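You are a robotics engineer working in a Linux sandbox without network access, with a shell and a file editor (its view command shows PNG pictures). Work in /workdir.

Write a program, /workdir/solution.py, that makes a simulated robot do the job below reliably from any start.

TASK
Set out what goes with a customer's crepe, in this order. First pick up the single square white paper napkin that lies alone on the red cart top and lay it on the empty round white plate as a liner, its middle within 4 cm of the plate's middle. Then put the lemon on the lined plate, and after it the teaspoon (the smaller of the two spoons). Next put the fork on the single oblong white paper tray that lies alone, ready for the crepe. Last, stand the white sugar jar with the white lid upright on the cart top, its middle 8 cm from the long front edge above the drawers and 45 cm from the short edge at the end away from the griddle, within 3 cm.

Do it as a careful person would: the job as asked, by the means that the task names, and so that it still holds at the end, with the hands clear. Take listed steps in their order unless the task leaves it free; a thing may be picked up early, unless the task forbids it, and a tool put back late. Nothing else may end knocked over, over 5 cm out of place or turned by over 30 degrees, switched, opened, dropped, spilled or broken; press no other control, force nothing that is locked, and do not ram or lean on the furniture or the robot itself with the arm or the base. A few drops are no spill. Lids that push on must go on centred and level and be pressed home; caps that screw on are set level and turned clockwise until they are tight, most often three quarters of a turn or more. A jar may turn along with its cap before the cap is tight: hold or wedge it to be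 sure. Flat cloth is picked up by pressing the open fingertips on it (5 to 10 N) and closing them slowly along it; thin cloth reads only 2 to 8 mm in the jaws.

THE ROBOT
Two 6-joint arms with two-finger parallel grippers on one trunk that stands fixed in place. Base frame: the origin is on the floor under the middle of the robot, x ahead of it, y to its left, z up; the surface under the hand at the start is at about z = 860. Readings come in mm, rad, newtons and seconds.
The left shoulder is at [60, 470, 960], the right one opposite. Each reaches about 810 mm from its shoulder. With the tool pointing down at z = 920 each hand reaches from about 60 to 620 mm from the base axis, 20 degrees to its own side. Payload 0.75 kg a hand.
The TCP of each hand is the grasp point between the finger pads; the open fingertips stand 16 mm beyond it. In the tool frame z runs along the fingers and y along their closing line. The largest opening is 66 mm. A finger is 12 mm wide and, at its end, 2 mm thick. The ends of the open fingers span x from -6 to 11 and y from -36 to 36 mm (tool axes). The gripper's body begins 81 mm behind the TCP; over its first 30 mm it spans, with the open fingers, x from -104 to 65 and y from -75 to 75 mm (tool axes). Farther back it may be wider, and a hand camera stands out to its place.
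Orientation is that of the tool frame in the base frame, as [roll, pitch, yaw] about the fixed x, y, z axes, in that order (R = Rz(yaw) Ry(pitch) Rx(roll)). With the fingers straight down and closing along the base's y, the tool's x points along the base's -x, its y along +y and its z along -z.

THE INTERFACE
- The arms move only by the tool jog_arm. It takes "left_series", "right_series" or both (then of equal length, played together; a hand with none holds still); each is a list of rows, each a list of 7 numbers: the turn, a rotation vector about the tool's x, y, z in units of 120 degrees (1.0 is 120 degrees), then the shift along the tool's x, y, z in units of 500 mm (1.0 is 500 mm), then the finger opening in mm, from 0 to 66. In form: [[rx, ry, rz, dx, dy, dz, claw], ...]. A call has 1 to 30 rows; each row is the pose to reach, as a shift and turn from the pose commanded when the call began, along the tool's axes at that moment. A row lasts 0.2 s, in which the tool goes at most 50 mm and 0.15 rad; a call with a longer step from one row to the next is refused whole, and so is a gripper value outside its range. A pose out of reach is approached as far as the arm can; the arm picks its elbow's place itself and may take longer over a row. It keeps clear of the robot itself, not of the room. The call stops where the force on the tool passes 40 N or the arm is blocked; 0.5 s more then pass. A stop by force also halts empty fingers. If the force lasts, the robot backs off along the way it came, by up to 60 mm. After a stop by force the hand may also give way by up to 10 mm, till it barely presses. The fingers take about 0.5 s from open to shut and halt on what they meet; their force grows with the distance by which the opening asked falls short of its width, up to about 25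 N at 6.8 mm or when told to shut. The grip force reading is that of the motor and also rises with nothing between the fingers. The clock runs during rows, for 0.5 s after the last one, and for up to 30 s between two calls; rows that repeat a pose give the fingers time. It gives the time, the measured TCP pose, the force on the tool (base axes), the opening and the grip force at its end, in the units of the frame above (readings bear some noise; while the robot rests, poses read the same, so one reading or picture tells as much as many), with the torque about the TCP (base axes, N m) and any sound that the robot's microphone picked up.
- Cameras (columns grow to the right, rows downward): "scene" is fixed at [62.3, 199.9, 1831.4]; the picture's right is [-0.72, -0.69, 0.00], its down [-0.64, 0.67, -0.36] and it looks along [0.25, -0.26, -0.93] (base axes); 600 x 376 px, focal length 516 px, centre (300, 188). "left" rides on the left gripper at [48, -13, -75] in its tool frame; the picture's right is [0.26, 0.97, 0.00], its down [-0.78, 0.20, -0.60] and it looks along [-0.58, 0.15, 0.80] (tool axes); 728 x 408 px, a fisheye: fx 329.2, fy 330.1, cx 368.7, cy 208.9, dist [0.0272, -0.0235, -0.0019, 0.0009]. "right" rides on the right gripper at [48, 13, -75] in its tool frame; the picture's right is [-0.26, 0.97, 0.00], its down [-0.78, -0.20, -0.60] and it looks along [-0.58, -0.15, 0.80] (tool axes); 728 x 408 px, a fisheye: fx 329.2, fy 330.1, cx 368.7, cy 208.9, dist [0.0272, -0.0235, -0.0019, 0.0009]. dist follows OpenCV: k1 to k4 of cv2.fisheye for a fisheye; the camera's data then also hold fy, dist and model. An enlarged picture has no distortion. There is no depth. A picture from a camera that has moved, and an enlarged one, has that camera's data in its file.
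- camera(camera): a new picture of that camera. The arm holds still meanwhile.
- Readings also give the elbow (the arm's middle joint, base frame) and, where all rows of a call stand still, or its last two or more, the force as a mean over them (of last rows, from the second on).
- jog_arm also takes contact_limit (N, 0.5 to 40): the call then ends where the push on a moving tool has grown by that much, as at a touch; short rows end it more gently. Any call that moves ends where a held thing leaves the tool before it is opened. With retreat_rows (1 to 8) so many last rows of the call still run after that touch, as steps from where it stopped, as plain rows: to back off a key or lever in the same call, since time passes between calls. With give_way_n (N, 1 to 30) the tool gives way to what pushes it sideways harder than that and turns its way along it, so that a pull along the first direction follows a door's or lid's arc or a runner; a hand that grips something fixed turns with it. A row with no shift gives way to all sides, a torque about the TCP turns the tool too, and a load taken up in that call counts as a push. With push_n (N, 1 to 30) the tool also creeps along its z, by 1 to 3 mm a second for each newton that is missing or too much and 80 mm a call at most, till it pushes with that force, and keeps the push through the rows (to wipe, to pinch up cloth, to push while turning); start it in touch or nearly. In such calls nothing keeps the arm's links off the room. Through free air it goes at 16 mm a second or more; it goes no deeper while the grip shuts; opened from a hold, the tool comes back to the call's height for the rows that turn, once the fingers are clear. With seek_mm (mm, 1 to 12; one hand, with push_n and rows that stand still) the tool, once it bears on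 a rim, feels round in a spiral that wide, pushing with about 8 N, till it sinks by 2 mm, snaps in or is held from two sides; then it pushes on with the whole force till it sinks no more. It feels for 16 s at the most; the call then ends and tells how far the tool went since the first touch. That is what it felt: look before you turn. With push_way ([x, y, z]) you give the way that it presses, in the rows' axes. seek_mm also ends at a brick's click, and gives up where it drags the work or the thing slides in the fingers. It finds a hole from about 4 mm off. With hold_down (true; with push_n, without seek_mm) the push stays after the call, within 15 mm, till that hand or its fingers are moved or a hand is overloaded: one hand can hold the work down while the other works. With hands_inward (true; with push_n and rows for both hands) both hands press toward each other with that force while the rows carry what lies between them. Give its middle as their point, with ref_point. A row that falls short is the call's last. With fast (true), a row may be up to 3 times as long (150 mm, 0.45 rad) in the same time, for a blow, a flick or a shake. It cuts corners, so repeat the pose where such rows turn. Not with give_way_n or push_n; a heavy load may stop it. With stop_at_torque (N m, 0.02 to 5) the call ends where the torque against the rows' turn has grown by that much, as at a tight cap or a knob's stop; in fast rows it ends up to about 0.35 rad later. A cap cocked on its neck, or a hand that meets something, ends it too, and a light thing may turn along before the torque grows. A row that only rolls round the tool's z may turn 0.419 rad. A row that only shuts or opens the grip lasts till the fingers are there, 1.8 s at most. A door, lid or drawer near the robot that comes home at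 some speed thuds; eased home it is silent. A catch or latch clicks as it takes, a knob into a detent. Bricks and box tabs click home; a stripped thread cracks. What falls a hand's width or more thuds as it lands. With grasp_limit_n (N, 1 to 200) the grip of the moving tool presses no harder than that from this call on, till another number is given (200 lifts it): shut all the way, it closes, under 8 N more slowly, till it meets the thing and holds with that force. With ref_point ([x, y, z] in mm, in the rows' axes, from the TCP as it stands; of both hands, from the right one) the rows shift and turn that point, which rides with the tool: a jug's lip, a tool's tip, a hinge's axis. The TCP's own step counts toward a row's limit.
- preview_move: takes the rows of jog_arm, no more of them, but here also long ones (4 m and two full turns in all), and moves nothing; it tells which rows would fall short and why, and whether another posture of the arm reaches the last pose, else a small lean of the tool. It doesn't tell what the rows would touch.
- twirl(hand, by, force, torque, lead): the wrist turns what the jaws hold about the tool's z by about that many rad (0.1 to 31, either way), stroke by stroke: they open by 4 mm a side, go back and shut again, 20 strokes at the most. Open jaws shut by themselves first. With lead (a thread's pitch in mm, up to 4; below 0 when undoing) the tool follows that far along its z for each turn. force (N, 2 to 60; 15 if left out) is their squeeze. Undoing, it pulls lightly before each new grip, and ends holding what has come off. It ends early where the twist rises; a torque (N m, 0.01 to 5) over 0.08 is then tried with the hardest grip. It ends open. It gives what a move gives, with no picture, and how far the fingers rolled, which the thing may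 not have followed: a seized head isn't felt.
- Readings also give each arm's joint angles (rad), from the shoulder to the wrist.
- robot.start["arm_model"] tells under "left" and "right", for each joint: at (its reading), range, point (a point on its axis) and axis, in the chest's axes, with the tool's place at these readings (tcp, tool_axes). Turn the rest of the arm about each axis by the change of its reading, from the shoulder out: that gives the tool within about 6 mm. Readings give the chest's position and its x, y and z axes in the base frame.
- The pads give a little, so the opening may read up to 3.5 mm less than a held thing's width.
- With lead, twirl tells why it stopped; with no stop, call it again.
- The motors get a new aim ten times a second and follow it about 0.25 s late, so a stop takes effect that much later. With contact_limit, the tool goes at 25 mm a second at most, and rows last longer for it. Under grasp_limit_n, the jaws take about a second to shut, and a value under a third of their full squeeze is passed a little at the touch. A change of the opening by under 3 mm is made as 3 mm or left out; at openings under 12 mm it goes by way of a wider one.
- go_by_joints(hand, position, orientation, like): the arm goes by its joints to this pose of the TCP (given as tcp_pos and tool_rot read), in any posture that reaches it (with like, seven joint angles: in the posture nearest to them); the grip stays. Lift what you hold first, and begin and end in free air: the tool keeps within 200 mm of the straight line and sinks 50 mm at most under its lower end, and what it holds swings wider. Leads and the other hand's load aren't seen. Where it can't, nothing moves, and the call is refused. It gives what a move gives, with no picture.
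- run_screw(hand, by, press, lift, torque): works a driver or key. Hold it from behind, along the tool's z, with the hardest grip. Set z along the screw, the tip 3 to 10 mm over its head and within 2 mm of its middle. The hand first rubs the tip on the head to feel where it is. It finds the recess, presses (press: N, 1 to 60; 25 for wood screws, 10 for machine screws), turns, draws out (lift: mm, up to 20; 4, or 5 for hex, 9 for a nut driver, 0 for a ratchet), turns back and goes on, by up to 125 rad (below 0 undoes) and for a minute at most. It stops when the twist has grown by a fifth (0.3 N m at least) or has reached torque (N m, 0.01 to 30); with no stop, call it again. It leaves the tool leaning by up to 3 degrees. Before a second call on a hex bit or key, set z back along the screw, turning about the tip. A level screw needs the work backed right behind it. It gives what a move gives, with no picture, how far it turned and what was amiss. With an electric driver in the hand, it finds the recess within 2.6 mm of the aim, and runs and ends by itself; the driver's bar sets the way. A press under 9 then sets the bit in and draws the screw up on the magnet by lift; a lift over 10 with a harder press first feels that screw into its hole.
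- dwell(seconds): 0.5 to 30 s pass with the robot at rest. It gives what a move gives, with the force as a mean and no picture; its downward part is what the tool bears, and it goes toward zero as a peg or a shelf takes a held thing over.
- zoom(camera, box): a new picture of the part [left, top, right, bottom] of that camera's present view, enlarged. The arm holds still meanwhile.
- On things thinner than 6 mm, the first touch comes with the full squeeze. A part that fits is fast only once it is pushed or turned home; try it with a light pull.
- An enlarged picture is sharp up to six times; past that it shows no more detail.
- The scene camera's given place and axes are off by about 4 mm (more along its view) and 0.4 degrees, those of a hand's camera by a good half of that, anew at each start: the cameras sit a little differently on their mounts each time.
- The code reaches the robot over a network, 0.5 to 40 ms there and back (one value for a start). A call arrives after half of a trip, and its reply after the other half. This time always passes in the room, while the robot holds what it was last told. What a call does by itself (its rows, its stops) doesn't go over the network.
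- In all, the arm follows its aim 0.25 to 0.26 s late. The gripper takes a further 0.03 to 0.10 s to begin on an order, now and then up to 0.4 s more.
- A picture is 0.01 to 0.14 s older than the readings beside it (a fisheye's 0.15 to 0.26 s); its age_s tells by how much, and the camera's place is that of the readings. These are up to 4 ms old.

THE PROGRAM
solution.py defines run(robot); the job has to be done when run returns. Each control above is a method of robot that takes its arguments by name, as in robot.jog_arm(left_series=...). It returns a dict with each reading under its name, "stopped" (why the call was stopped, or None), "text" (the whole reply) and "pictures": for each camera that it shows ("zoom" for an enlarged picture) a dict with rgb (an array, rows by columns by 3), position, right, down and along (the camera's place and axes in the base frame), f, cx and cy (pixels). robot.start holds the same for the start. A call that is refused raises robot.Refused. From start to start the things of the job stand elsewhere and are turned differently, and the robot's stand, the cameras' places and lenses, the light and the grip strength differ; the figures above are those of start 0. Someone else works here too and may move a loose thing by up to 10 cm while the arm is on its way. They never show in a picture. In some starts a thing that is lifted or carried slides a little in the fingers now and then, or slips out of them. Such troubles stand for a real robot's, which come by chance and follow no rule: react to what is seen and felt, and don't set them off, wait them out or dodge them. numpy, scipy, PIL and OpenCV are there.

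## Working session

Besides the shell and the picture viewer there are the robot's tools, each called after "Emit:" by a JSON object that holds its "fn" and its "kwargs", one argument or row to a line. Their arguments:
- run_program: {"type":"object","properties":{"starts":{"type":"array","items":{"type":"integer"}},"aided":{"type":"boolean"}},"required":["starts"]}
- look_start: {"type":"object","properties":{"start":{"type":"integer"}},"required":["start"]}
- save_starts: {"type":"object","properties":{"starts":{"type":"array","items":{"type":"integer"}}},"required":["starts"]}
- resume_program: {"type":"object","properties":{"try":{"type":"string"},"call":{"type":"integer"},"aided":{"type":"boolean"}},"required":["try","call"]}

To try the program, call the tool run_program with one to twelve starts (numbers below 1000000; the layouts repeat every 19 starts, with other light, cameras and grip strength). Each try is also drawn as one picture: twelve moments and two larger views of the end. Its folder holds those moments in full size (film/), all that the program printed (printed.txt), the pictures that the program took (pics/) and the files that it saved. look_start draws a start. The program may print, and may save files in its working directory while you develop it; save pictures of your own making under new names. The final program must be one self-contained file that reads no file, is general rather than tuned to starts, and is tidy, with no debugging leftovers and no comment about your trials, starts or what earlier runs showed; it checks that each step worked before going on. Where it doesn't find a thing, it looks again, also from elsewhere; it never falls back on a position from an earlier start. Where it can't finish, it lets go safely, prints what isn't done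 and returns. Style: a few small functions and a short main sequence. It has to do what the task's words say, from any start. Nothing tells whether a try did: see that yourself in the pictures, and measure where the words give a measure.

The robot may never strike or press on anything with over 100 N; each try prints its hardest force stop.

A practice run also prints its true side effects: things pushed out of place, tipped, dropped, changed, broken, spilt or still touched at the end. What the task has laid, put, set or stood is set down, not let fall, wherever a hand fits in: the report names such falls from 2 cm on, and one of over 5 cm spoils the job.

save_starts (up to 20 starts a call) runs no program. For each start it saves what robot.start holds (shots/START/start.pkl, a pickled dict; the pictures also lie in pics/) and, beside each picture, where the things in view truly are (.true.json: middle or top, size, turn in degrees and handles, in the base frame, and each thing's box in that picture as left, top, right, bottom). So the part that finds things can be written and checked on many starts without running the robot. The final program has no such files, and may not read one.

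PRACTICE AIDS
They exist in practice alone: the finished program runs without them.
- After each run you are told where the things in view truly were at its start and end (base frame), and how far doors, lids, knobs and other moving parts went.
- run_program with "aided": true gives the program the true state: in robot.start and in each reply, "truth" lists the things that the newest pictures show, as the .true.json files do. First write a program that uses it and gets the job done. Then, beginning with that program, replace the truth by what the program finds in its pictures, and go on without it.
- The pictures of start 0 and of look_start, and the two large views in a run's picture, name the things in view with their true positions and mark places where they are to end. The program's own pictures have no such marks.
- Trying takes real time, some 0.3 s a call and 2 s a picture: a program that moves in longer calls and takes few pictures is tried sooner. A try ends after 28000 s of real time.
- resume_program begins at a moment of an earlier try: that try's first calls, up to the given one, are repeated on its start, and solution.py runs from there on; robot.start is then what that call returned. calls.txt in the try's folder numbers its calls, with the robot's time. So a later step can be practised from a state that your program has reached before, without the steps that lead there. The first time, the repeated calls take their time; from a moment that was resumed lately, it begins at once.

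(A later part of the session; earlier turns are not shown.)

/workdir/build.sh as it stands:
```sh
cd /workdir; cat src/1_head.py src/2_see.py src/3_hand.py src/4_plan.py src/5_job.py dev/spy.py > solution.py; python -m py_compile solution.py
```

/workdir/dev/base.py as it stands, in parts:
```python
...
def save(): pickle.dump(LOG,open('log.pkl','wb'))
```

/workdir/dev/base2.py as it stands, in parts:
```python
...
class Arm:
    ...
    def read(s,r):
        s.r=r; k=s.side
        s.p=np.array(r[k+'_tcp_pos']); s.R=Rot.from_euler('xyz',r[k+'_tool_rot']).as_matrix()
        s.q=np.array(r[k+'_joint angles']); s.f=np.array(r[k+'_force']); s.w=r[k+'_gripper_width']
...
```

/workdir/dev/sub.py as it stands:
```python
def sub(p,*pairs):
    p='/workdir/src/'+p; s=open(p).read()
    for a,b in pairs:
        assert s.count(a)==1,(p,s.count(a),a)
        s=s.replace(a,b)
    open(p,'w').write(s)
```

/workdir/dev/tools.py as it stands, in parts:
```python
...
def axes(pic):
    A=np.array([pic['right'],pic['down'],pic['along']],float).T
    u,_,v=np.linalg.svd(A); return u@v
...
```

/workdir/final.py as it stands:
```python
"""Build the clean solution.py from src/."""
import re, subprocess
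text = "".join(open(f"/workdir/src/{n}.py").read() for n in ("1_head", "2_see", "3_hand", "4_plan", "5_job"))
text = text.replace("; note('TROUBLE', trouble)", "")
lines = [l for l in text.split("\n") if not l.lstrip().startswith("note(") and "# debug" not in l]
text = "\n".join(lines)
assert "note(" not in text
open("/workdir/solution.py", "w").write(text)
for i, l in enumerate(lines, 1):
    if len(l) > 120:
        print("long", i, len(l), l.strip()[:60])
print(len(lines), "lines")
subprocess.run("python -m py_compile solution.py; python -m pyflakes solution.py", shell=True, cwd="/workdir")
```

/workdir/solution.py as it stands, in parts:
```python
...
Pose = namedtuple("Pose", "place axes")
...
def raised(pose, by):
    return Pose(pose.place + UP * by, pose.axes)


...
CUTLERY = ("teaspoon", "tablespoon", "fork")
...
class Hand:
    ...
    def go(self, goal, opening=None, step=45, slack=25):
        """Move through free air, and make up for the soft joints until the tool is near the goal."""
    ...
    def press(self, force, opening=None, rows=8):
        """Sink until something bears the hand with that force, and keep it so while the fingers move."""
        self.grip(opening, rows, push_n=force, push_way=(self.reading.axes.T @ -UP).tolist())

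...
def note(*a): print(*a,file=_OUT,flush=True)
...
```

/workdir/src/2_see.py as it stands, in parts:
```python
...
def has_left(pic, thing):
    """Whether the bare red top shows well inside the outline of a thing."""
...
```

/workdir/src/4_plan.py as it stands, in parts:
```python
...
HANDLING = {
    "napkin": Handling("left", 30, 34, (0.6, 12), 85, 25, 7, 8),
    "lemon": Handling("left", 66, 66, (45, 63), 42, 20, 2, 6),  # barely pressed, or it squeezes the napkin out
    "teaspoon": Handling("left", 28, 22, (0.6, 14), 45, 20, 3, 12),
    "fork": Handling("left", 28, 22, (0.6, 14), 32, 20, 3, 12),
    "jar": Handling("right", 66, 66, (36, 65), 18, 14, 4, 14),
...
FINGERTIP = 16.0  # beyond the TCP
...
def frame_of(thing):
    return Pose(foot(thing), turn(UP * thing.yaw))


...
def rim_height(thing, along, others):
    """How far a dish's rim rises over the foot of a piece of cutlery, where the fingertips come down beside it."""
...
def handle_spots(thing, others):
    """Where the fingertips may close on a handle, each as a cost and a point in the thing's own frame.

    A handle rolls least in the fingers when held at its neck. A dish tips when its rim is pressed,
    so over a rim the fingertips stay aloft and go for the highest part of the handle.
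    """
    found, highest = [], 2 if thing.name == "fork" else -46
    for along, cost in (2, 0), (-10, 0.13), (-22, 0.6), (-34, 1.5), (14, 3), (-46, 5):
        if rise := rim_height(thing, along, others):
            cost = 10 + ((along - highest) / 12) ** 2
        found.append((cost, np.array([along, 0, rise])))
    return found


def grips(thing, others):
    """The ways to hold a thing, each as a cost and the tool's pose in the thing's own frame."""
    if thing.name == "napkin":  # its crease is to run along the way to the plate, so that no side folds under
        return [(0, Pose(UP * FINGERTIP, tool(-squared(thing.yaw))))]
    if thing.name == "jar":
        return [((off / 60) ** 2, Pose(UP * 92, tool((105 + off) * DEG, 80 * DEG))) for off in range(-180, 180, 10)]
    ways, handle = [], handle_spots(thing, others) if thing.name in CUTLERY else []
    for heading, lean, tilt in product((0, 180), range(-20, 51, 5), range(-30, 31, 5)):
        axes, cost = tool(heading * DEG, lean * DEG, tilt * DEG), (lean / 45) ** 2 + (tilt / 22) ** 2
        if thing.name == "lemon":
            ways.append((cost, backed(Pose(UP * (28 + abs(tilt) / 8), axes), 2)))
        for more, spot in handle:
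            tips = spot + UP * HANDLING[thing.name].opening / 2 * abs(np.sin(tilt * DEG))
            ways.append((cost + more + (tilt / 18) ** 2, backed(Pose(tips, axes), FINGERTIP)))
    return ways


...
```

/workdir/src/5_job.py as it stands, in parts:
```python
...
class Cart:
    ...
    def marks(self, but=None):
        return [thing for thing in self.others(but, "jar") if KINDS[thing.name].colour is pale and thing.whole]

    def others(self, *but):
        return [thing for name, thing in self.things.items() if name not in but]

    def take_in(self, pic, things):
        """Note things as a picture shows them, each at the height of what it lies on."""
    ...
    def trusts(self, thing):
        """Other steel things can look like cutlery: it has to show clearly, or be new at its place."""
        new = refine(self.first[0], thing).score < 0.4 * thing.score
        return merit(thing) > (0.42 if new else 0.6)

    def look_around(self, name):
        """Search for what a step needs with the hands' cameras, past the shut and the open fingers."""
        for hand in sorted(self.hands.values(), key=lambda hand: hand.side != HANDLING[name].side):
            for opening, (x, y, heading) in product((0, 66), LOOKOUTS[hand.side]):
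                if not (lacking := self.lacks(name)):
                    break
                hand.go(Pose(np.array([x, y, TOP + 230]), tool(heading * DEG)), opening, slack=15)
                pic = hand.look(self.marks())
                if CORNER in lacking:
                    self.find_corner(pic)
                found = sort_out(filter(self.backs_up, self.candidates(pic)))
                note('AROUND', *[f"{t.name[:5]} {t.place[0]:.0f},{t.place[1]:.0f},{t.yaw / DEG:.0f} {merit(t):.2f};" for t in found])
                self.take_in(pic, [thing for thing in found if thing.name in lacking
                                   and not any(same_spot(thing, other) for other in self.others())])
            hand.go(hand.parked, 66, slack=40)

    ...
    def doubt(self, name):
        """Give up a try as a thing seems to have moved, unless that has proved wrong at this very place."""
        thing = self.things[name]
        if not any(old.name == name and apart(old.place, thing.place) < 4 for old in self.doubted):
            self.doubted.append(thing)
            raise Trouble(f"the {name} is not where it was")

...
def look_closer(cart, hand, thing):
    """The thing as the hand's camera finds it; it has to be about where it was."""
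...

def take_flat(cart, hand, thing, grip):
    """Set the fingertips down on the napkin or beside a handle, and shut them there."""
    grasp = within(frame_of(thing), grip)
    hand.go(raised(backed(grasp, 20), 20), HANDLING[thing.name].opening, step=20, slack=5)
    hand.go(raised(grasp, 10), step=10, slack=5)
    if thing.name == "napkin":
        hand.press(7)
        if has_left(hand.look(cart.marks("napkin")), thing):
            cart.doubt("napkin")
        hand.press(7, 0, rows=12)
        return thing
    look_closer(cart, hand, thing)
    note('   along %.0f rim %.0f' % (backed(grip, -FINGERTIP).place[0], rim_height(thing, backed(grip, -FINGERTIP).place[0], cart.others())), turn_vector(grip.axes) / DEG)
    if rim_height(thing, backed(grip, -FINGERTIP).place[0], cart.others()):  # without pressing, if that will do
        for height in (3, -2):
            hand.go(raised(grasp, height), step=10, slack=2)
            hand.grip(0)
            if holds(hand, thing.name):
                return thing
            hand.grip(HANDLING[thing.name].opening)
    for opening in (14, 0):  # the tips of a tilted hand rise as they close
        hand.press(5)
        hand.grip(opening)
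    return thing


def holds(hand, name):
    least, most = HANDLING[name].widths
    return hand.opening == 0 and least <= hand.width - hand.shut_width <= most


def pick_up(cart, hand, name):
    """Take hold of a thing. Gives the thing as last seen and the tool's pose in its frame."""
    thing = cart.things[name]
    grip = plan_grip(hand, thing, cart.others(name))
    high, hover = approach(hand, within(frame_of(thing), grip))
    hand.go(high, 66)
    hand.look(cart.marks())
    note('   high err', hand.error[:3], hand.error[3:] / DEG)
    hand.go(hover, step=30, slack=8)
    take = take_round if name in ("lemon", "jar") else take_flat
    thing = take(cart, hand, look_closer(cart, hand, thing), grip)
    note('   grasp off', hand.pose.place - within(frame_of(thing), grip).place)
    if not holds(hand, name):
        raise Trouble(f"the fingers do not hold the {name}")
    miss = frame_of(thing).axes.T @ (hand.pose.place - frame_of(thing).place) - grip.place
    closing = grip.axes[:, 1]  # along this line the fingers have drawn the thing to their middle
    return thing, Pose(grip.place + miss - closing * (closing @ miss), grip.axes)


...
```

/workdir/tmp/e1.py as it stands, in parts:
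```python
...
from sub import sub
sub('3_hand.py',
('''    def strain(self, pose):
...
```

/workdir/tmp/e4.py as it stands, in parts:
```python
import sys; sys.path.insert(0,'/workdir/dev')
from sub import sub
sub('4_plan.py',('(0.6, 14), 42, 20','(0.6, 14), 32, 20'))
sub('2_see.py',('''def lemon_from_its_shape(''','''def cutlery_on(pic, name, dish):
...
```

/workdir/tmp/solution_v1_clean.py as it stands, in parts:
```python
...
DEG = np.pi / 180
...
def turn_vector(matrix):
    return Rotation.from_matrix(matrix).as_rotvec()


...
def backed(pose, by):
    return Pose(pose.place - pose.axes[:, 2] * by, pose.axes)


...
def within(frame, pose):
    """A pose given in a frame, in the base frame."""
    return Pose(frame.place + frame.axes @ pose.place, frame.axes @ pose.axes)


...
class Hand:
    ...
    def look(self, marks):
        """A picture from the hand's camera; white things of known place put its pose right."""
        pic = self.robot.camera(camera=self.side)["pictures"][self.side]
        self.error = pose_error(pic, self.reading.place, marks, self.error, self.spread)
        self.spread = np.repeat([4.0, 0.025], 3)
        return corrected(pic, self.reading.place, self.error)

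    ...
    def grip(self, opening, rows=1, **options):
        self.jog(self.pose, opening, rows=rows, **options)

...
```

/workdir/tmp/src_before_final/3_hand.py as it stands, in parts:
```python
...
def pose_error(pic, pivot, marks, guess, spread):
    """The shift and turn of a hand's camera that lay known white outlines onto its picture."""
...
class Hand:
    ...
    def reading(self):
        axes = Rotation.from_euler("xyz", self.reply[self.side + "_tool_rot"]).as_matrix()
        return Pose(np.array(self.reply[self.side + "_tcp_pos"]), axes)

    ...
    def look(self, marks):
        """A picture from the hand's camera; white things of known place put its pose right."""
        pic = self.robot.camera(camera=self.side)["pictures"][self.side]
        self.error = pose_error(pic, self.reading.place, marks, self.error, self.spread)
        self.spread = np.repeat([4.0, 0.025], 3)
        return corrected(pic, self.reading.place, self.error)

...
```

```bash
cd /workdir && cat dev/nap.py; for r in $(ls runs | sed 's/_start.*//' | uniq); do d=$(ls -d runs/${r}_* | head -1); echo "$r $(grep -m1 -E '"napkin": Handling|NAPKIN_OPEN|napkin.*opening' $d/solution.py | cut -c1-120)"; done; for p in 010 011 012 013 014 020 021 024; do python dev/nap.py $p 2>&1 | tail -13 | cut -c1-110 | tr '\n' '|'; echo; done
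```

```text
"""nap.py RUNPREFIX: napkin offset from plate and % open at each scene picture"""
import pickle,sys,glob,numpy as np
for run in sorted(glob.glob(f'/workdir/runs/{sys.argv[1]}_*')):
    st,L=pickle.load(open(run+'/log.pkl','rb')); out=[];last=None
    for i,(n,k,r) in enumerate(L,1):
        if n=='camera' and k['camera']=='scene' and i>8:
            T={t['name']:t for t in r['truth']}
            if 'paper napkin' in T:
                t=T['paper napkin']; d=np.array(t['centre'])-T['side plate']['centre']; o=[v for v in t.values() if isinstance(v,float) and v<=1.0][-1]
                v='%.0f,%.0f %.0f%%'%(d[0],d[1],o*100)
                if v!=last: out.append(f'{i}: {v}')
                last=v
    print(run.split('/')[-1],' | '.join(out))
002 
003 
004 
005 
007 
008     "napkin": Handling("left", 42, 48, (0, 12), 85, 25),
009     "napkin": Handling("left", 42, 48, (-1, 12), 85, 25),
010     "napkin": Handling("left", 42, 48, (-1, 12), 85, 25),
011     "napkin": Handling("left", 32, 42, (-1, 12), 85, 25),
012     "napkin": Handling("left", 28, 31, (0.6, 12), 85, 25),
013     "napkin": Handling("left", 28, 32, (0.6, 12), 85, 25),
014     "napkin": Handling("left", 30, 34, (0.6, 12), 85, 25, 7, 8),
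020     "napkin": Handling("left", 30, 34, (0.6, 12), 85, 25, 7, 8),
021     "napkin": Handling("left", 30, 34, (0.6, 12), 85, 25, 7, 8),
022     "napkin": Handling("left", 30, 34, (0.6, 12), 85, 25, 7, 8),
023     "napkin": Handling("left", 30, 34, (0.6, 12), 85, 25, 7, 8),
024     "napkin": Handling("left", 30, 34, (0.6, 12), 85, 25, 7, 8),
025     "napkin": Handling("left", 30, 34, (0.6, 12), 85, 25, 7, 8),
026     "napkin": Handling("left", 30, 34, (0.6, 12), 85, 25, 7, 8),
027     "napkin": Handling("left", 30, 34, (0.6, 12), 85, 25, 7, 8),
028     "napkin": Handling("left", 30, 34, (0.6, 12), 85, 25, 7, 8),
029     "napkin": Handling("left", 30, 34, (0.6, 12), 85, 25, 7, 8),
030     "napkin": Handling("left", 30, 34, (0.6, 12), 85, 25, 7, 8),
031     "napkin": Handling("left", 30, 34, (0.6, 12), 85, 25, 7, 8),
010_start1 |010_start2 |010_start3 |010_start4 |010_start6 |010_start8 |
011_start10 31: -2,4 81% | 58: -2,3 80% | 128: -3,4 79%|011_start17 30: -1,-9 94% | 54: -7,27 79% | 77: -5,10 53% | 103: -6,10 53%|011_start4 30: -2,4 78% | 56: -3,5 80%|011_start5 30: 1,-6 87% | 61: 1,-6 88% | 88: -1,-6 86%|011_start8 31: -4,-8 88% | 57: -3,-9 87% | 85: -9,-7 87%|011_start9 31: -6,-7 85% | 61: -7,-5 85% | 89: -9,-4 84%|
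012_start1 30: 1,-2 88% | 61: -2,-11 87% | 90: -5,-10 85%|012_start16 30: 1,-6 87% | 58: 8,-18 83%|012_start2 30: 1,0 86% | 61: 10,-3 84% | 89: 10,-3 85%|012_start3 30: -1,-2 85% | 56: 2,-4 86% | 84: 2,-3 83%|012_start6 30: 0,0 85% | 57: -3,-25 72% | 87: -9,-21 68%|012_start7 30: -1,-2 83% | 57: -10,-21 67% | 86: -12,-19 67%|
013_start11 31: -11,2 88% | 59: -3,-2 86% | 89: -4,-2 85%|013_start12 30: -5,3 84% | 58: 0,-29 77% | 101: -1,-30 79%|013_start13 22: -200,21 92% | 45: -7,7 81% | 76: -2,5 80% | 105: -2,5 81%|013_start14 31: -12,4 70% | 61: 0,14 67% | 90: 0,14 66%|013_start16 30: -7,0 84% | 57: 3,1 83% | 87: 2,2 83%|013_start18 30: -7,2 86% | 61: -37,-18 77% | 90: -37,-17 77%|
014_start12 30: 0,-1 82% | 105: -1,0 80%|014_start18 30: -4,1 84% | 57: -3,1 85% | 86: -5,2 84%|014_start2 29: -222,-64 90% | 53: -2,0 72% | 82: -1,1 76% | 110: -1,1 75%|014_start22 30: -1,0 84% | 59: -2,1 84% | 88: -3,1 86%|014_start26 31: 0,2 83%|014_start30 30: 3,-6 82% | 62: 2,-6 82% | 91: 0,-6 83%|
020_start103 |020_start115 |020_start118 |020_start125 |020_start139 |020_start159 |020_start166 |
021_start103 30: 0,3 85% | 62: -1,3 85% | 93: -3,4 82%|021_start115 31: -2,6 88% | 113: -3,7 87%|021_start166 30: -2,0 79% | 61: -1,0 79% | 96: -3,1 79%|021_start18 30: -2,1 85% | 103: -4,2 85%|021_start30 31: 0,-1 84% | 62: 1,-1 84% | 93: -1,1 82%|021_start37 30: 1,-4 88% | 56: 3,-6 88% | 86: 3,-6 87%|
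024_start200 31: 2,-2 83% | 57: 2,-1 84% | 87: 3,-1 85%|024_start201 31: 0,0 81% | 63: 0,-1 82% | 92: -1,1 80%|024_start202 30: -1,-2 83% | 58: -1,-3 83% | 87: -2,-2 83%|024_start203 31: 0,1 85% | 63: -5,1 83%|024_start204 30: 2,-4 88% | 61: 2,-4 87% | 90: 2,-2 83%|024_start205 31: 0,-2 85% | 59: -1,-2 84% | 87: 0,-1 82%|024_start206 31: 0,-7 89% | 57: 0,-6 89% | 86: -4,-3 81%|024_start207 31: 1,-6 86% | 102: 1,-6 85%|024_start208 31: 0,-4 84% | 60: 0,-4 85% | 89: 0,-4 84%|024_start209 30: 2,4 85% | 58: 3,3 83% | 87: 1,3 83%|024_start210 30: 4,-5 88% | 91: 4,-5 87%|024_start211 30: 2,-3 85% | 86: 1,-2 85%|
```

```bash
cd /workdir && python - <<'EOF'
import sys
sys.path.insert(0,'/workdir/dev')
from sub import sub
sub('5_job.py',
('''        """Other steel things can look like cutlery: it has to show clearly, or be new at its place."""
        new = refine''','''        """Other steel things can look like cutlery: it has to show clearly, or be new at its place."""
        if thing.name not in CUTLERY:
            return True
        new = refine'''),
('''                self.take_in(pic, [thing for thing in found if thing.name in lacking
''','''                self.take_in(pic, [thing for thing in found if thing.name in lacking and self.trusts(thing)
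'''))
EOF
cat > dev/smooth.py <<'EOF'

# ---- development only: try smoothing strokes on the napkin ----
STEPS=STEPS[:1]
_let=let_go
def _tell(hand,tag):
    r=hand.robot.camera(camera='left'); T={t['name']:t for t in r['truth']}
    if 'paper napkin' in T:
        t=T['paper napkin']; o=[v for v in t.values() if isinstance(v,float) and v<=1.0][-1]
        note('NAP',tag,'%.0f%%'%(o*100),np.array(t['centre']),T.get('side plate',{}).get('centre'))
def let_go(hand,name):
    _let(hand,name); _tell(hand,'plain')
    mid=hand.pose; variant=int(abs(hand.robot.start['left_tcp_pos'][0])*10)%2
    if variant:
        hand.press(7,60,rows=10); _tell(hand,'wide')
    for along in (36,-36):
        hand.go(raised(hand.pose,22),step=15,slack=8)
        at=Pose(mid.place+mid.axes[:,0]*[1,1,0]*along,mid.axes)
        hand.go(raised(at,22),34,step=15,slack=5)
        hand.press(7,rows=10); hand.press(7,66,rows=10); _tell(hand,'stroke %d'%along)
EOF
sh build.sh; cat dev/smooth.py >> solution.py; python -m py_compile solution.py
```

```text
(no output)
```

Emit:
{"fn": "run_program", "kwargs": {
  "starts": [1000,1001,1002,1003,1004,1005],
  "aided": true
}}

```text
start 1000: the program ran to its end; ended at 89 s after 47 calls; force stops 0; side effects: none; picture: runs/032_start1000/film.png
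truly, at the start (base frame, mm): paper napkin middle [290.0, 280.0, 860.0], its own corners [[227.0, 338.0, 860.0], [232.0, 217.0, 860.0], [353.0, 222.0, 860.0], [348.0, 343.0, 860.0]], 100% lying open; side plate middle [480.0, 260.0, 870.0], turned -90.0 degrees; lemon middle [439.0, 86.0, 888.0], turned 4.0 degrees; teaspoon middle [560.0, 88.0, 867.0], turned -37.0 degrees; fork middle [370.0, 50.0, 871.0], turned -90.0 degrees; paper tray middle [270.0, 50.0, 864.0], turned 0.0 degrees; sugar jar middle [450.0, -100.0, 928.0], turned -90.0 degrees; cart front strip top [320.0, 540.0, 860.0], turned -90.0 degrees; white sugar lid middle [450.0, -100.0, 994.0], turned -90.0 degrees; crepe griddle plug middle [510.0, 543.0, 978.0], turned 180.0 degrees; steel ladle tray middle [715.0, 297.0, 868.0], turned -89.0 degrees; crepe middle [620.0, -250.0, 866.0], its own corners [[534.0, -164.0, 866.0], [533.0, -337.0, 866.0], [707.0, -337.0, 866.0], [695.0, -149.0, 866.0]], 100% lying open; crepe platter middle [620.0, -250.0, 869.0], turned -90.0 degrees; oil dish middle [680.0, 540.0, 875.0], turned -90.0 degrees
truly, at the end (base frame, mm): paper napkin middle [469.0, 280.0, 872.0], its own corners [[404.0, 309.0, 888.0], [427.0, 222.0, 866.0], [525.0, 227.0, 870.0], [513.0, 340.0, 877.0]], 81% lying open; side plate middle [480.0, 260.0, 870.0], turned -90.0 degrees; lemon middle [439.0, 86.0, 888.0], turned 4.0 degrees; teaspoon middle [560.0, 88.0, 867.0], turned -37.0 degrees; fork middle [370.0, 50.0, 871.0], turned -90.0 degrees; paper tray middle [270.0, 50.0, 864.0], turned 0.0 degrees; sugar jar middle [450.0, -100.0, 928.0], turned -90.0 degrees; cart front strip top [320.0, 540.0, 860.0], turned -90.0 degrees; white sugar lid middle [450.0, -100.0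, 994.0], turned -90.0 degrees

start 1001: the program ran to its end; ended at 91 s after 47 calls; force stops 0; side effects: none; picture: runs/032_start1001/film.png
truly, at the start (base frame, mm): paper napkin middle [290.0, 280.0, 860.0], its own corners [[227.0, 338.0, 860.0], [232.0, 217.0, 860.0], [353.0, 222.0, 860.0], [348.0, 343.0, 860.0]], 100% lying open; side plate middle [480.0, 260.0, 870.0], turned -90.0 degrees; lemon middle [434.0, 4.0, 888.0], turned 79.0 degrees; teaspoon middle [565.0, 77.0, 867.0], turned 112.0 degrees; fork middle [370.0, 50.0, 871.0], turned -90.0 degrees; paper tray middle [270.0, 50.0, 864.0], turned 0.0 degrees; sugar jar middle [450.0, -100.0, 928.0], turned -90.0 degrees; cart front strip top [320.0, 540.0, 860.0], turned -90.0 degrees; white sugar lid middle [450.0, -100.0, 994.0], turned -90.0 degrees; crepe griddle plug middle [510.0, 543.0, 978.0], turned -180.0 degrees; crepe middle [620.0, -250.0, 866.0], its own corners [[534.0, -164.0, 866.0], [533.0, -337.0, 866.0], [707.0, -337.0, 866.0], [695.0, -149.0, 866.0]], 100% lying open; crepe platter middle [620.0, -250.0, 869.0], turned -90.0 degrees
truly, at the end (base frame, mm): paper napkin middle [474.0, 285.0, 872.0], its own corners [[415.0, 326.0, 890.0], [416.0, 234.0, 869.0], [535.0, 239.0, 867.0], [526.0, 329.0, 874.0]], 79% lying open; side plate middle [480.0, 260.0, 870.0], turned -90.0 degrees; lemon middle [434.0, 4.0, 888.0], turned 79.0 degrees; teaspoon middle [565.0, 77.0, 867.0], turned 112.0 degrees; fork middle [370.0, 50.0, 871.0], turned -90.0 degrees; paper tray middle [270.0, 50.0, 864.0], turned 0.0 degrees; sugar jar middle [450.0, -100.0, 928.0], turned -90.0 degrees; cart front strip top [320.0, 540.0, 860.0], turned -90.0 degrees

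start 1002: the program ran to its end; ended at 87 s after 47 calls; force stops 0; side effects: none; picture: runs/032_start1002/film.png
truly, at the start (base frame, mm): paper napkin middle [340.0, 330.0, 860.0], its own corners [[277.0, 388.0, 860.0], [282.0, 267.0, 860.0], [403.0, 272.0, 860.0], [398.0, 393.0, 860.0]], 100% lying open; side plate middle [530.0, 310.0, 870.0], turned -90.0 degrees; lemon middle [489.0, 60.0, 888.0], turned 177.0 degrees; teaspoon middle [586.0, 137.0, 867.0], turned 15.0 degrees; fork middle [420.0, 100.0, 871.0], turned -90.0 degrees; paper tray middle [320.0, 100.0, 864.0], turned 0.0 degrees; sugar jar middle [500.0, -50.0, 928.0], turned -90.0 degrees; cart front strip top [370.0, 590.0, 860.0], turned -90.0 degrees; white sugar lid middle [500.0, -50.0, 994.0], turned -90.0 degrees; crepe griddle plug middle [560.0, 593.0, 978.0], turned -180.0 degrees; steel ladle tray middle [765.0, 347.0, 868.0], turned -89.0 degrees; oil dish middle [730.0, 590.0, 875.0], turned -90.0 degrees; crepe griddle cord middle [561.0, 744.0, 875.0]
truly, at the end (base frame, mm): paper napkin middle [534.0, 313.0, 872.0], its own corners [[472.0, 355.0, 870.0], [498.0, 251.0, 870.0], [583.0, 267.0, 867.0], [575.0, 371.0, 875.0]], 71% lying open; side plate middle [530.0, 310.0, 870.0], turned -90.0 degrees; lemon middle [489.0, 60.0, 888.0], turned 177.0 degrees; teaspoon middle [586.0, 137.0, 867.0], turned 15.0 degrees; fork middle [420.0, 100.0, 871.0], turned -90.0 degrees; paper tray middle [320.0, 100.0, 864.0], turned 0.0 degrees; sugar jar middle [500.0, -50.0, 928.0], turned -90.0 degrees; cart front strip top [370.0, 590.0, 860.0], turned -90.0 degrees

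start 1003: the program ran to its end; ended at 86 s after 48 calls; force stops 0; side effects: none; picture: runs/032_start1003/film.png
truly, at the start (base frame, mm): paper napkin middle [290.0, 230.0, 860.0], its own corners [[227.0, 288.0, 860.0], [232.0, 167.0, 860.0], [353.0, 172.0, 860.0], [348.0, 293.0, 860.0]], 100% lying open; side plate middle [480.0, 210.0, 870.0], turned -90.0 degrees; lemon middle [448.0, -37.0, 888.0], turned -176.0 degrees; teaspoon middle [575.0, 7.0, 867.0], turned -42.0 degrees; fork middle [370.0, 0.0, 871.0], turned -90.0 degrees; paper tray middle [270.0, 0.0, 864.0], turned 0.0 degrees; sugar jar middle [450.0, -150.0, 928.0], turned -90.0 degrees; cart front strip top [320.0, 490.0, 860.0], turned -90.0 degrees; white sugar lid middle [450.0, -150.0, 994.0], turned -90.0 degrees; crepe middle [620.0, -300.0, 866.0], its own corners [[534.0, -214.0, 866.0], [533.0, -387.0, 866.0], [707.0, -387.0, 866.0], [695.0, -199.0, 866.0]], 100% lying open; crepe platter middle [620.0, -300.0, 869.0], turned -90.0 degrees
truly, at the end (base frame, mm): paper napkin middle [486.0, 216.0, 875.0], its own corners [[435.0, 267.0, 879.0], [436.0, 169.0, 866.0], [534.0, 175.0, 874.0], [538.0, 260.0, 889.0]], 63% lying open; side plate middle [480.0, 210.0, 870.0], turned -90.0 degrees; lemon middle [448.0, -37.0, 888.0], turned -176.0 degrees; teaspoon middle [575.0, 7.0, 867.0], turned -42.0 degrees; fork middle [370.0, 0.0, 871.0], turned -90.0 degrees; paper tray middle [270.0, 0.0, 864.0], turned 0.0 degrees; sugar jar middle [450.0, -150.0, 928.0], turned -90.0 degrees; cart front strip top [320.0, 490.0, 860.0], turned -90.0 degrees; white sugar lid middle [450.0, -150.0, 994.0], turned -90.0 degrees

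start 1004: the program ran to its end; ended at 89 s after 49 calls; force stops 0; side effects: none; picture: runs/032_start1004/film.png
truly, at the start (base frame, mm): paper napkin middle [290.0, 280.0, 860.0], its own corners [[227.0, 338.0, 860.0], [232.0, 217.0, 860.0], [353.0, 222.0, 860.0], [348.0, 343.0, 860.0]], 100% lying open; side plate middle [480.0, 260.0, 870.0], turned -90.0 degrees; lemon middle [447.0, 47.0, 888.0], turned 132.0 degrees; teaspoon middle [664.0, 69.0, 867.0], turned -3.0 degrees; fork middle [370.0, 50.0, 871.0], turned -90.0 degrees; paper tray middle [270.0, 50.0, 864.0], turned 0.0 degrees; sugar jar middle [450.0, -100.0, 928.0], turned -90.0 degrees; cart front strip top [320.0, 540.0, 860.0], turned -90.0 degrees; white sugar lid middle [450.0, -100.0, 994.0], turned -90.0 degrees; crepe griddle plug middle [510.0, 543.0, 978.0], turned 180.0 degrees; oil dish middle [680.0, 540.0, 875.0], turned -90.0 degrees; steel ladle tray middle [715.0, 297.0, 868.0], turned -89.0 degrees; crepe griddle cord middle [511.0, 693.0, 875.0]; oiling pad middle [800.0, 540.0, 899.0], turned -90.0 degrees; crepe middle [620.0, -250.0, 866.0], its own corners [[534.0, -164.0, 866.0], [533.0, -337.0, 866.0], [707.0, -337.0, 866.0], [695.0, -149.0, 866.0]], 100% lying open; crepe platter middle [620.0, -250.0, 869.0], turned -90.0 degrees
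truly, at the end (base frame, mm): paper napkin middle [474.0, 249.0, 870.0], its own corners [[414.0, 299.0, 871.0], [418.0, 196.0, 876.0], [534.0, 199.0, 873.0], [534.0, 299.0, 867.0]], 88% lying open; side plate middle [480.0, 260.0, 870.0], turned -90.0 degrees; lemon middle [447.0, 47.0, 888.0], turned 132.0 degrees; teaspoon middle [664.0, 69.0, 867.0], turned -3.0 degrees; fork middle [370.0, 50.0, 871.0], turned -90.0 degrees; paper tray middle [270.0, 50.0, 864.0], turned 0.0 degrees; sugar jar middle [450.0, -100.0, 928.0], turned -90.0 degrees; cart front strip top [320.0, 540.0, 860.0], turned -90.0 degrees; white sugar lid middle [450.0, -100.0, 994.0], turned -90.0 degrees

start 1005: the program ran to its end; ended at 87 s after 48 calls; force stops 0; side effects: none; picture: runs/032_start1005/film.png
truly, at the start (base frame, mm): paper napkin middle [340.0, 330.0, 860.0], its own corners [[277.0, 388.0, 860.0], [282.0, 267.0, 860.0], [403.0, 272.0, 860.0], [398.0, 393.0, 860.0]], 100% lying open; side plate middle [530.0, 310.0, 870.0], turned -90.0 degrees; lemon middle [500.0, 85.0, 888.0], turned 159.0 degrees; teaspoon middle [649.0, 110.0, 867.0], turned 176.0 degrees; fork middle [420.0, 100.0, 871.0], turned -90.0 degrees; paper tray middle [320.0, 100.0, 864.0], turned 0.0 degrees; sugar jar middle [500.0, -50.0, 928.0], turned -90.0 degrees; cart front strip top [370.0, 590.0, 860.0], turned -90.0 degrees; white sugar lid middle [500.0, -50.0, 994.0], turned -90.0 degrees; crepe griddle plug middle [560.0, 593.0, 978.0], turned -180.0 degrees
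truly, at the end (base frame, mm): paper napkin middle [537.0, 311.0, 872.0], its own corners [[485.0, 361.0, 866.0], [485.0, 260.0, 866.0], [588.0, 254.0, 873.0], [584.0, 358.0, 866.0]], 78% lying open; side plate middle [530.0, 310.0, 870.0], turned -90.0 degrees; lemon middle [500.0, 85.0, 888.0], turned 159.0 degrees; teaspoon middle [649.0, 110.0, 867.0], turned 176.0 degrees; fork middle [420.0, 100.0, 871.0], turned -90.0 degrees; paper tray middle [320.0, 100.0, 864.0], turned 0.0 degrees; sugar jar middle [500.0, -50.0, 928.0], turned -90.0 degrees; cart front strip top [370.0, 590.0, 860.0], turned -90.0 degrees
```

```bash
cd /workdir && for s in 0 1 2 3 4 5; do grep NAP runs/032_start100$s/trace.txt | sed -e 's/NAP //' -e 's/ \[.*//' | tr '\n' '|'; echo; done; python - <<'EOF'
from PIL import Image
import glob
M=Image.new('RGB',(1560,520))
import sys; sys.path.insert(0,'.')
for k,s in enumerate(range(1000,1006)):
    f=sorted(glob.glob(f'/workdir/runs/030_start{s}/pics/*_zoom.png'))[0]
    i=Image.open(f).convert('RGB'); w,h=i.size; i=i.crop((w//2-h*4//10,h//10,w//2+h*4//10,h*9//10)).resize((260,260),Image.LANCZOS); M.paste(i,(k*260,0))
    f=sorted(glob.glob(f'/workdir/runs/030_start{s+6}/pics/*_zoom.png'))[0]
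    i=Image.open(f).convert('RGB'); w,h=i.size; i=i.crop((w//2-h*4//10,h//10,w//2+h*4//10,h*9//10)).resize((260,260),Image.LANCZOS); M.paste(i,(k*260,260))
M.save('tmp/a.png')
EOF
```

```text
plain 81%|stroke 36 83%|stroke -36 81%|
plain 73%|stroke 36 80%|stroke -36 77%|
plain 76%|stroke 36 80%|stroke -36 67%|
plain 83%|stroke 36 87%|stroke -36 54%|
plain 89%|stroke 36 88%|stroke -36 90%|
plain 84%|stroke 36 85%|stroke -36 75%|
```

View /workdir/tmp/a.png

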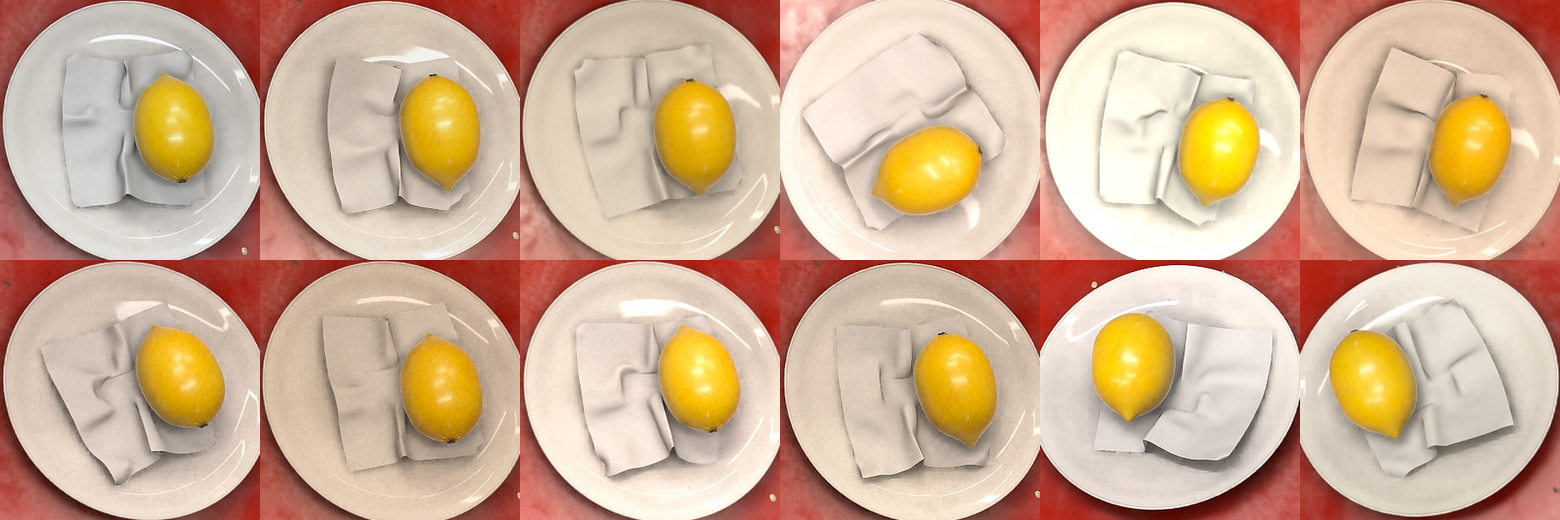

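```bash
cd /workdir && python - <<'EOF'
import sys,re
sys.path.insert(0,'/workdir/dev')
from sub import sub
t=open('src/5_job.py').read()
a=t.index('def take_flat('); b=t.index('def holds(')
new='''def come_down(hand, thing, grip):
    """Bring the open fingertips to just over the place where they are to close."""
    grasp = within(frame_of(thing), grip)
    hand.go(raised(backed(grasp, 20), 20), HANDLING[thing.name].opening, step=20, slack=5)
    hand.go(raised(grasp, 10), step=10, slack=5)


def take_napkin(cart, hand, thing, grip):
    """Press the open fingertips on the napkin, and close them slowly along it."""
    come_down(hand, thing, grip)
    hand.press(7)
    if has_left(hand.look(cart.marks("napkin")), thing):
        cart.doubt("napkin")
    hand.press(7, 0, rows=12)
    return thing


def take_handle(cart, hand, thing, grip):
    """Set the fingertips down beside a handle and shut them; over a dish's rim, first try without pressing."""
    come_down(hand, thing, grip)
    look_closer(cart, hand, thing)
    note('   along %.0f rim %.0f' % (backed(grip, -FINGERTIP).place[0], rim_height(thing, backed(grip, -FINGERTIP).place[0], cart.others())), turn_vector(grip.axes) / DEG)
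    if rim_height(thing, backed(grip, -FINGERTIP).place[0], cart.others()):
        for height in (3, -2):
            hand.go(raised(within(frame_of(thing), grip), height), step=10, slack=2)
            hand.grip(0)
            if holds(hand, thing.name):
                return thing
            hand.grip(HANDLING[thing.name].opening)
    for opening in (14, 0):  # the tips of a tilted hand rise as they close
        hand.press(5)
        hand.grip(opening)
    return thing


'''
open('src/5_job.py','w').write(t[:a]+new+t[b:])
sub('5_job.py',('''take = take_round if name in ("lemon", "jar") else take_flat''','''take = take_napkin if name == "napkin" else take_handle if name in CUTLERY else take_round'''))
EOF
cat dev/moves.py; python dev/moves.py 2>&1 | cut -c1-170 | tail -40
```

```text
import glob,pickle,numpy as np,os,sys
for run in sorted(glob.glob('/workdir/runs/0*')):
    b=os.path.basename(run)
    if not os.path.exists(run+'/log.pkl') or b[:3] in('022','027','028') or b<(sys.argv[1:]+['011'])[0]: continue
    L=pickle.load(open(run+'/log.pkl','rb'))[1]; step=None; S={}; tag={}; last=0; touched=set()
    for l in open(run+'/trace.txt'):
        w=l.split()
        if l.startswith('STEP'): step=w[1]
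        if w and w[0].isdigit(): last=int(w[0]); S[last]=(step,set(touched))
        if w and w[0] in('high','closer','over','bare'): tag[last]=w[0]
        if w and w[0]=='grasp': touched.add({'jar':'sugar jar','napkin':'paper napkin'}.get(step,step))
    P={}
    for i,(n,k,r) in enumerate(L,1):
        if n not in('camera','zoom') or i not in S: continue
        for t in r.get('truth',[]):
            nm=t['name']
            if nm in('paper napkin','lemon','teaspoon','fork','sugar jar','side plate','paper tray','spoon') and nm not in S[i][1]:
                c=np.array(t['centre'][:2])
                if nm in P and np.linalg.norm(c-P[nm][0])>25 and not (nm=='paper tray' and 'fork' in S[i][1]): print(b[:3],b[9:],nm,'step',S[i][0],P[nm][1],'->',tag.get(i,n),np.round(c-P[nm][0]))
                P[nm]=(c,tag.get(i,n))
011 17 fork step fork closer -> camera [  2. -77.]
011 9 fork step fork closer -> camera [  8. -57.]
012 1 fork step fork closer -> closer [  6. -66.]
013 12 teaspoon step teaspoon closer -> closer [-17. -67.]
014 12 teaspoon step teaspoon closer -> closer [-68.  23.]
014 2 side plate step napkin over -> bare [32. 85.]
014 26 teaspoon step teaspoon closer -> closer [-26. -51.]
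021 115 teaspoon step teaspoon closer -> closer [-56. -26.]
021 18 teaspoon step teaspoon closer -> closer [-23.  62.]
024 202 fork step fork closer -> closer [-22. -46.]
024 207 teaspoon step teaspoon closer -> closer [-19. -53.]
025 214 fork step fork closer -> closer [-28.  58.]
025 216 fork step fork closer -> closer [-28.  89.]
026 213 fork step teaspoon closer -> over [111. 161.]
026 219 fork step fork closer -> closer [-20.  93.]
026 220 teaspoon step teaspoon closer -> closer [-94. -20.]
029 218 teaspoon step teaspoon high -> closer [45. 21.]
029 219 side plate step teaspoon closer -> camera [-6. 25.]
031 1000 teaspoon step teaspoon closer -> closer [-53.  -8.]
031 1001 teaspoon step teaspoon closer -> closer [-54. -23.]
```

```bash
cd /workdir && python - <<'EOF'
import sys
sys.path.insert(0,'/workdir/dev')
from sub import sub
sub('3_hand.py',
('''        self.error = pose_error(pic, self.reading.place, marks, self.error, self.spread)
        self.spread = np.repeat([4.0, 0.025], 3)
''','''        if marks:
            self.error = pose_error(pic, self.reading.place, marks, self.error, self.spread)
            self.spread = np.repeat([4.0, 0.025], 3)
'''))
sub('4_plan.py',
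('''    ways, handle = [], handle_spots(thing, others) if thing.name in CUTLERY else []
''','''    handle = handle_spots(thing, others) if thing.name in CUTLERY else []
    ways = []
'''),
('''    found, highest = [], 2 if thing.name == "fork" else -46
''','''    highest = 2 if thing.name == "fork" else -46
    found = []
'''))
EOF
python final.py 2>&1 | grep -v pyflakes; python - <<'EOF'
import ast,re
src=open('/workdir/solution.py').read(); tree=ast.parse(src)
names=[n.name for n in ast.walk(tree) if isinstance(n,(ast.FunctionDef,ast.ClassDef))]
consts=[t.id for n in tree.body if isinstance(n,ast.Assign) for t in ast.walk(n.targets[0]) if isinstance(t,ast.Name)]
imps=[a.asname or a.name for n in tree.body if isinstance(n,(ast.Import,ast.ImportFrom)) for a in n.names]
print('unused:',[n for n in names+consts+imps if len(re.findall(r'\b'+n+r'\b',src))<2])
print('longest:',sorted([(n.end_lineno-n.lineno+1,n.name) for n in ast.walk(tree) if isinstance(n,ast.FunctionDef)])[-5:], len(names))
print([w for w in ('truth','open(','pickle','note(','debug','sleep','start0') if w in src])
EOF
```

```text
982 lines
unused: []
longest: [(17, 'red_border'), (19, 'look_closer'), (21, 'plan_carry'), (22, 'creased_napkin'), (26, 'put_down')] 105
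[]
```

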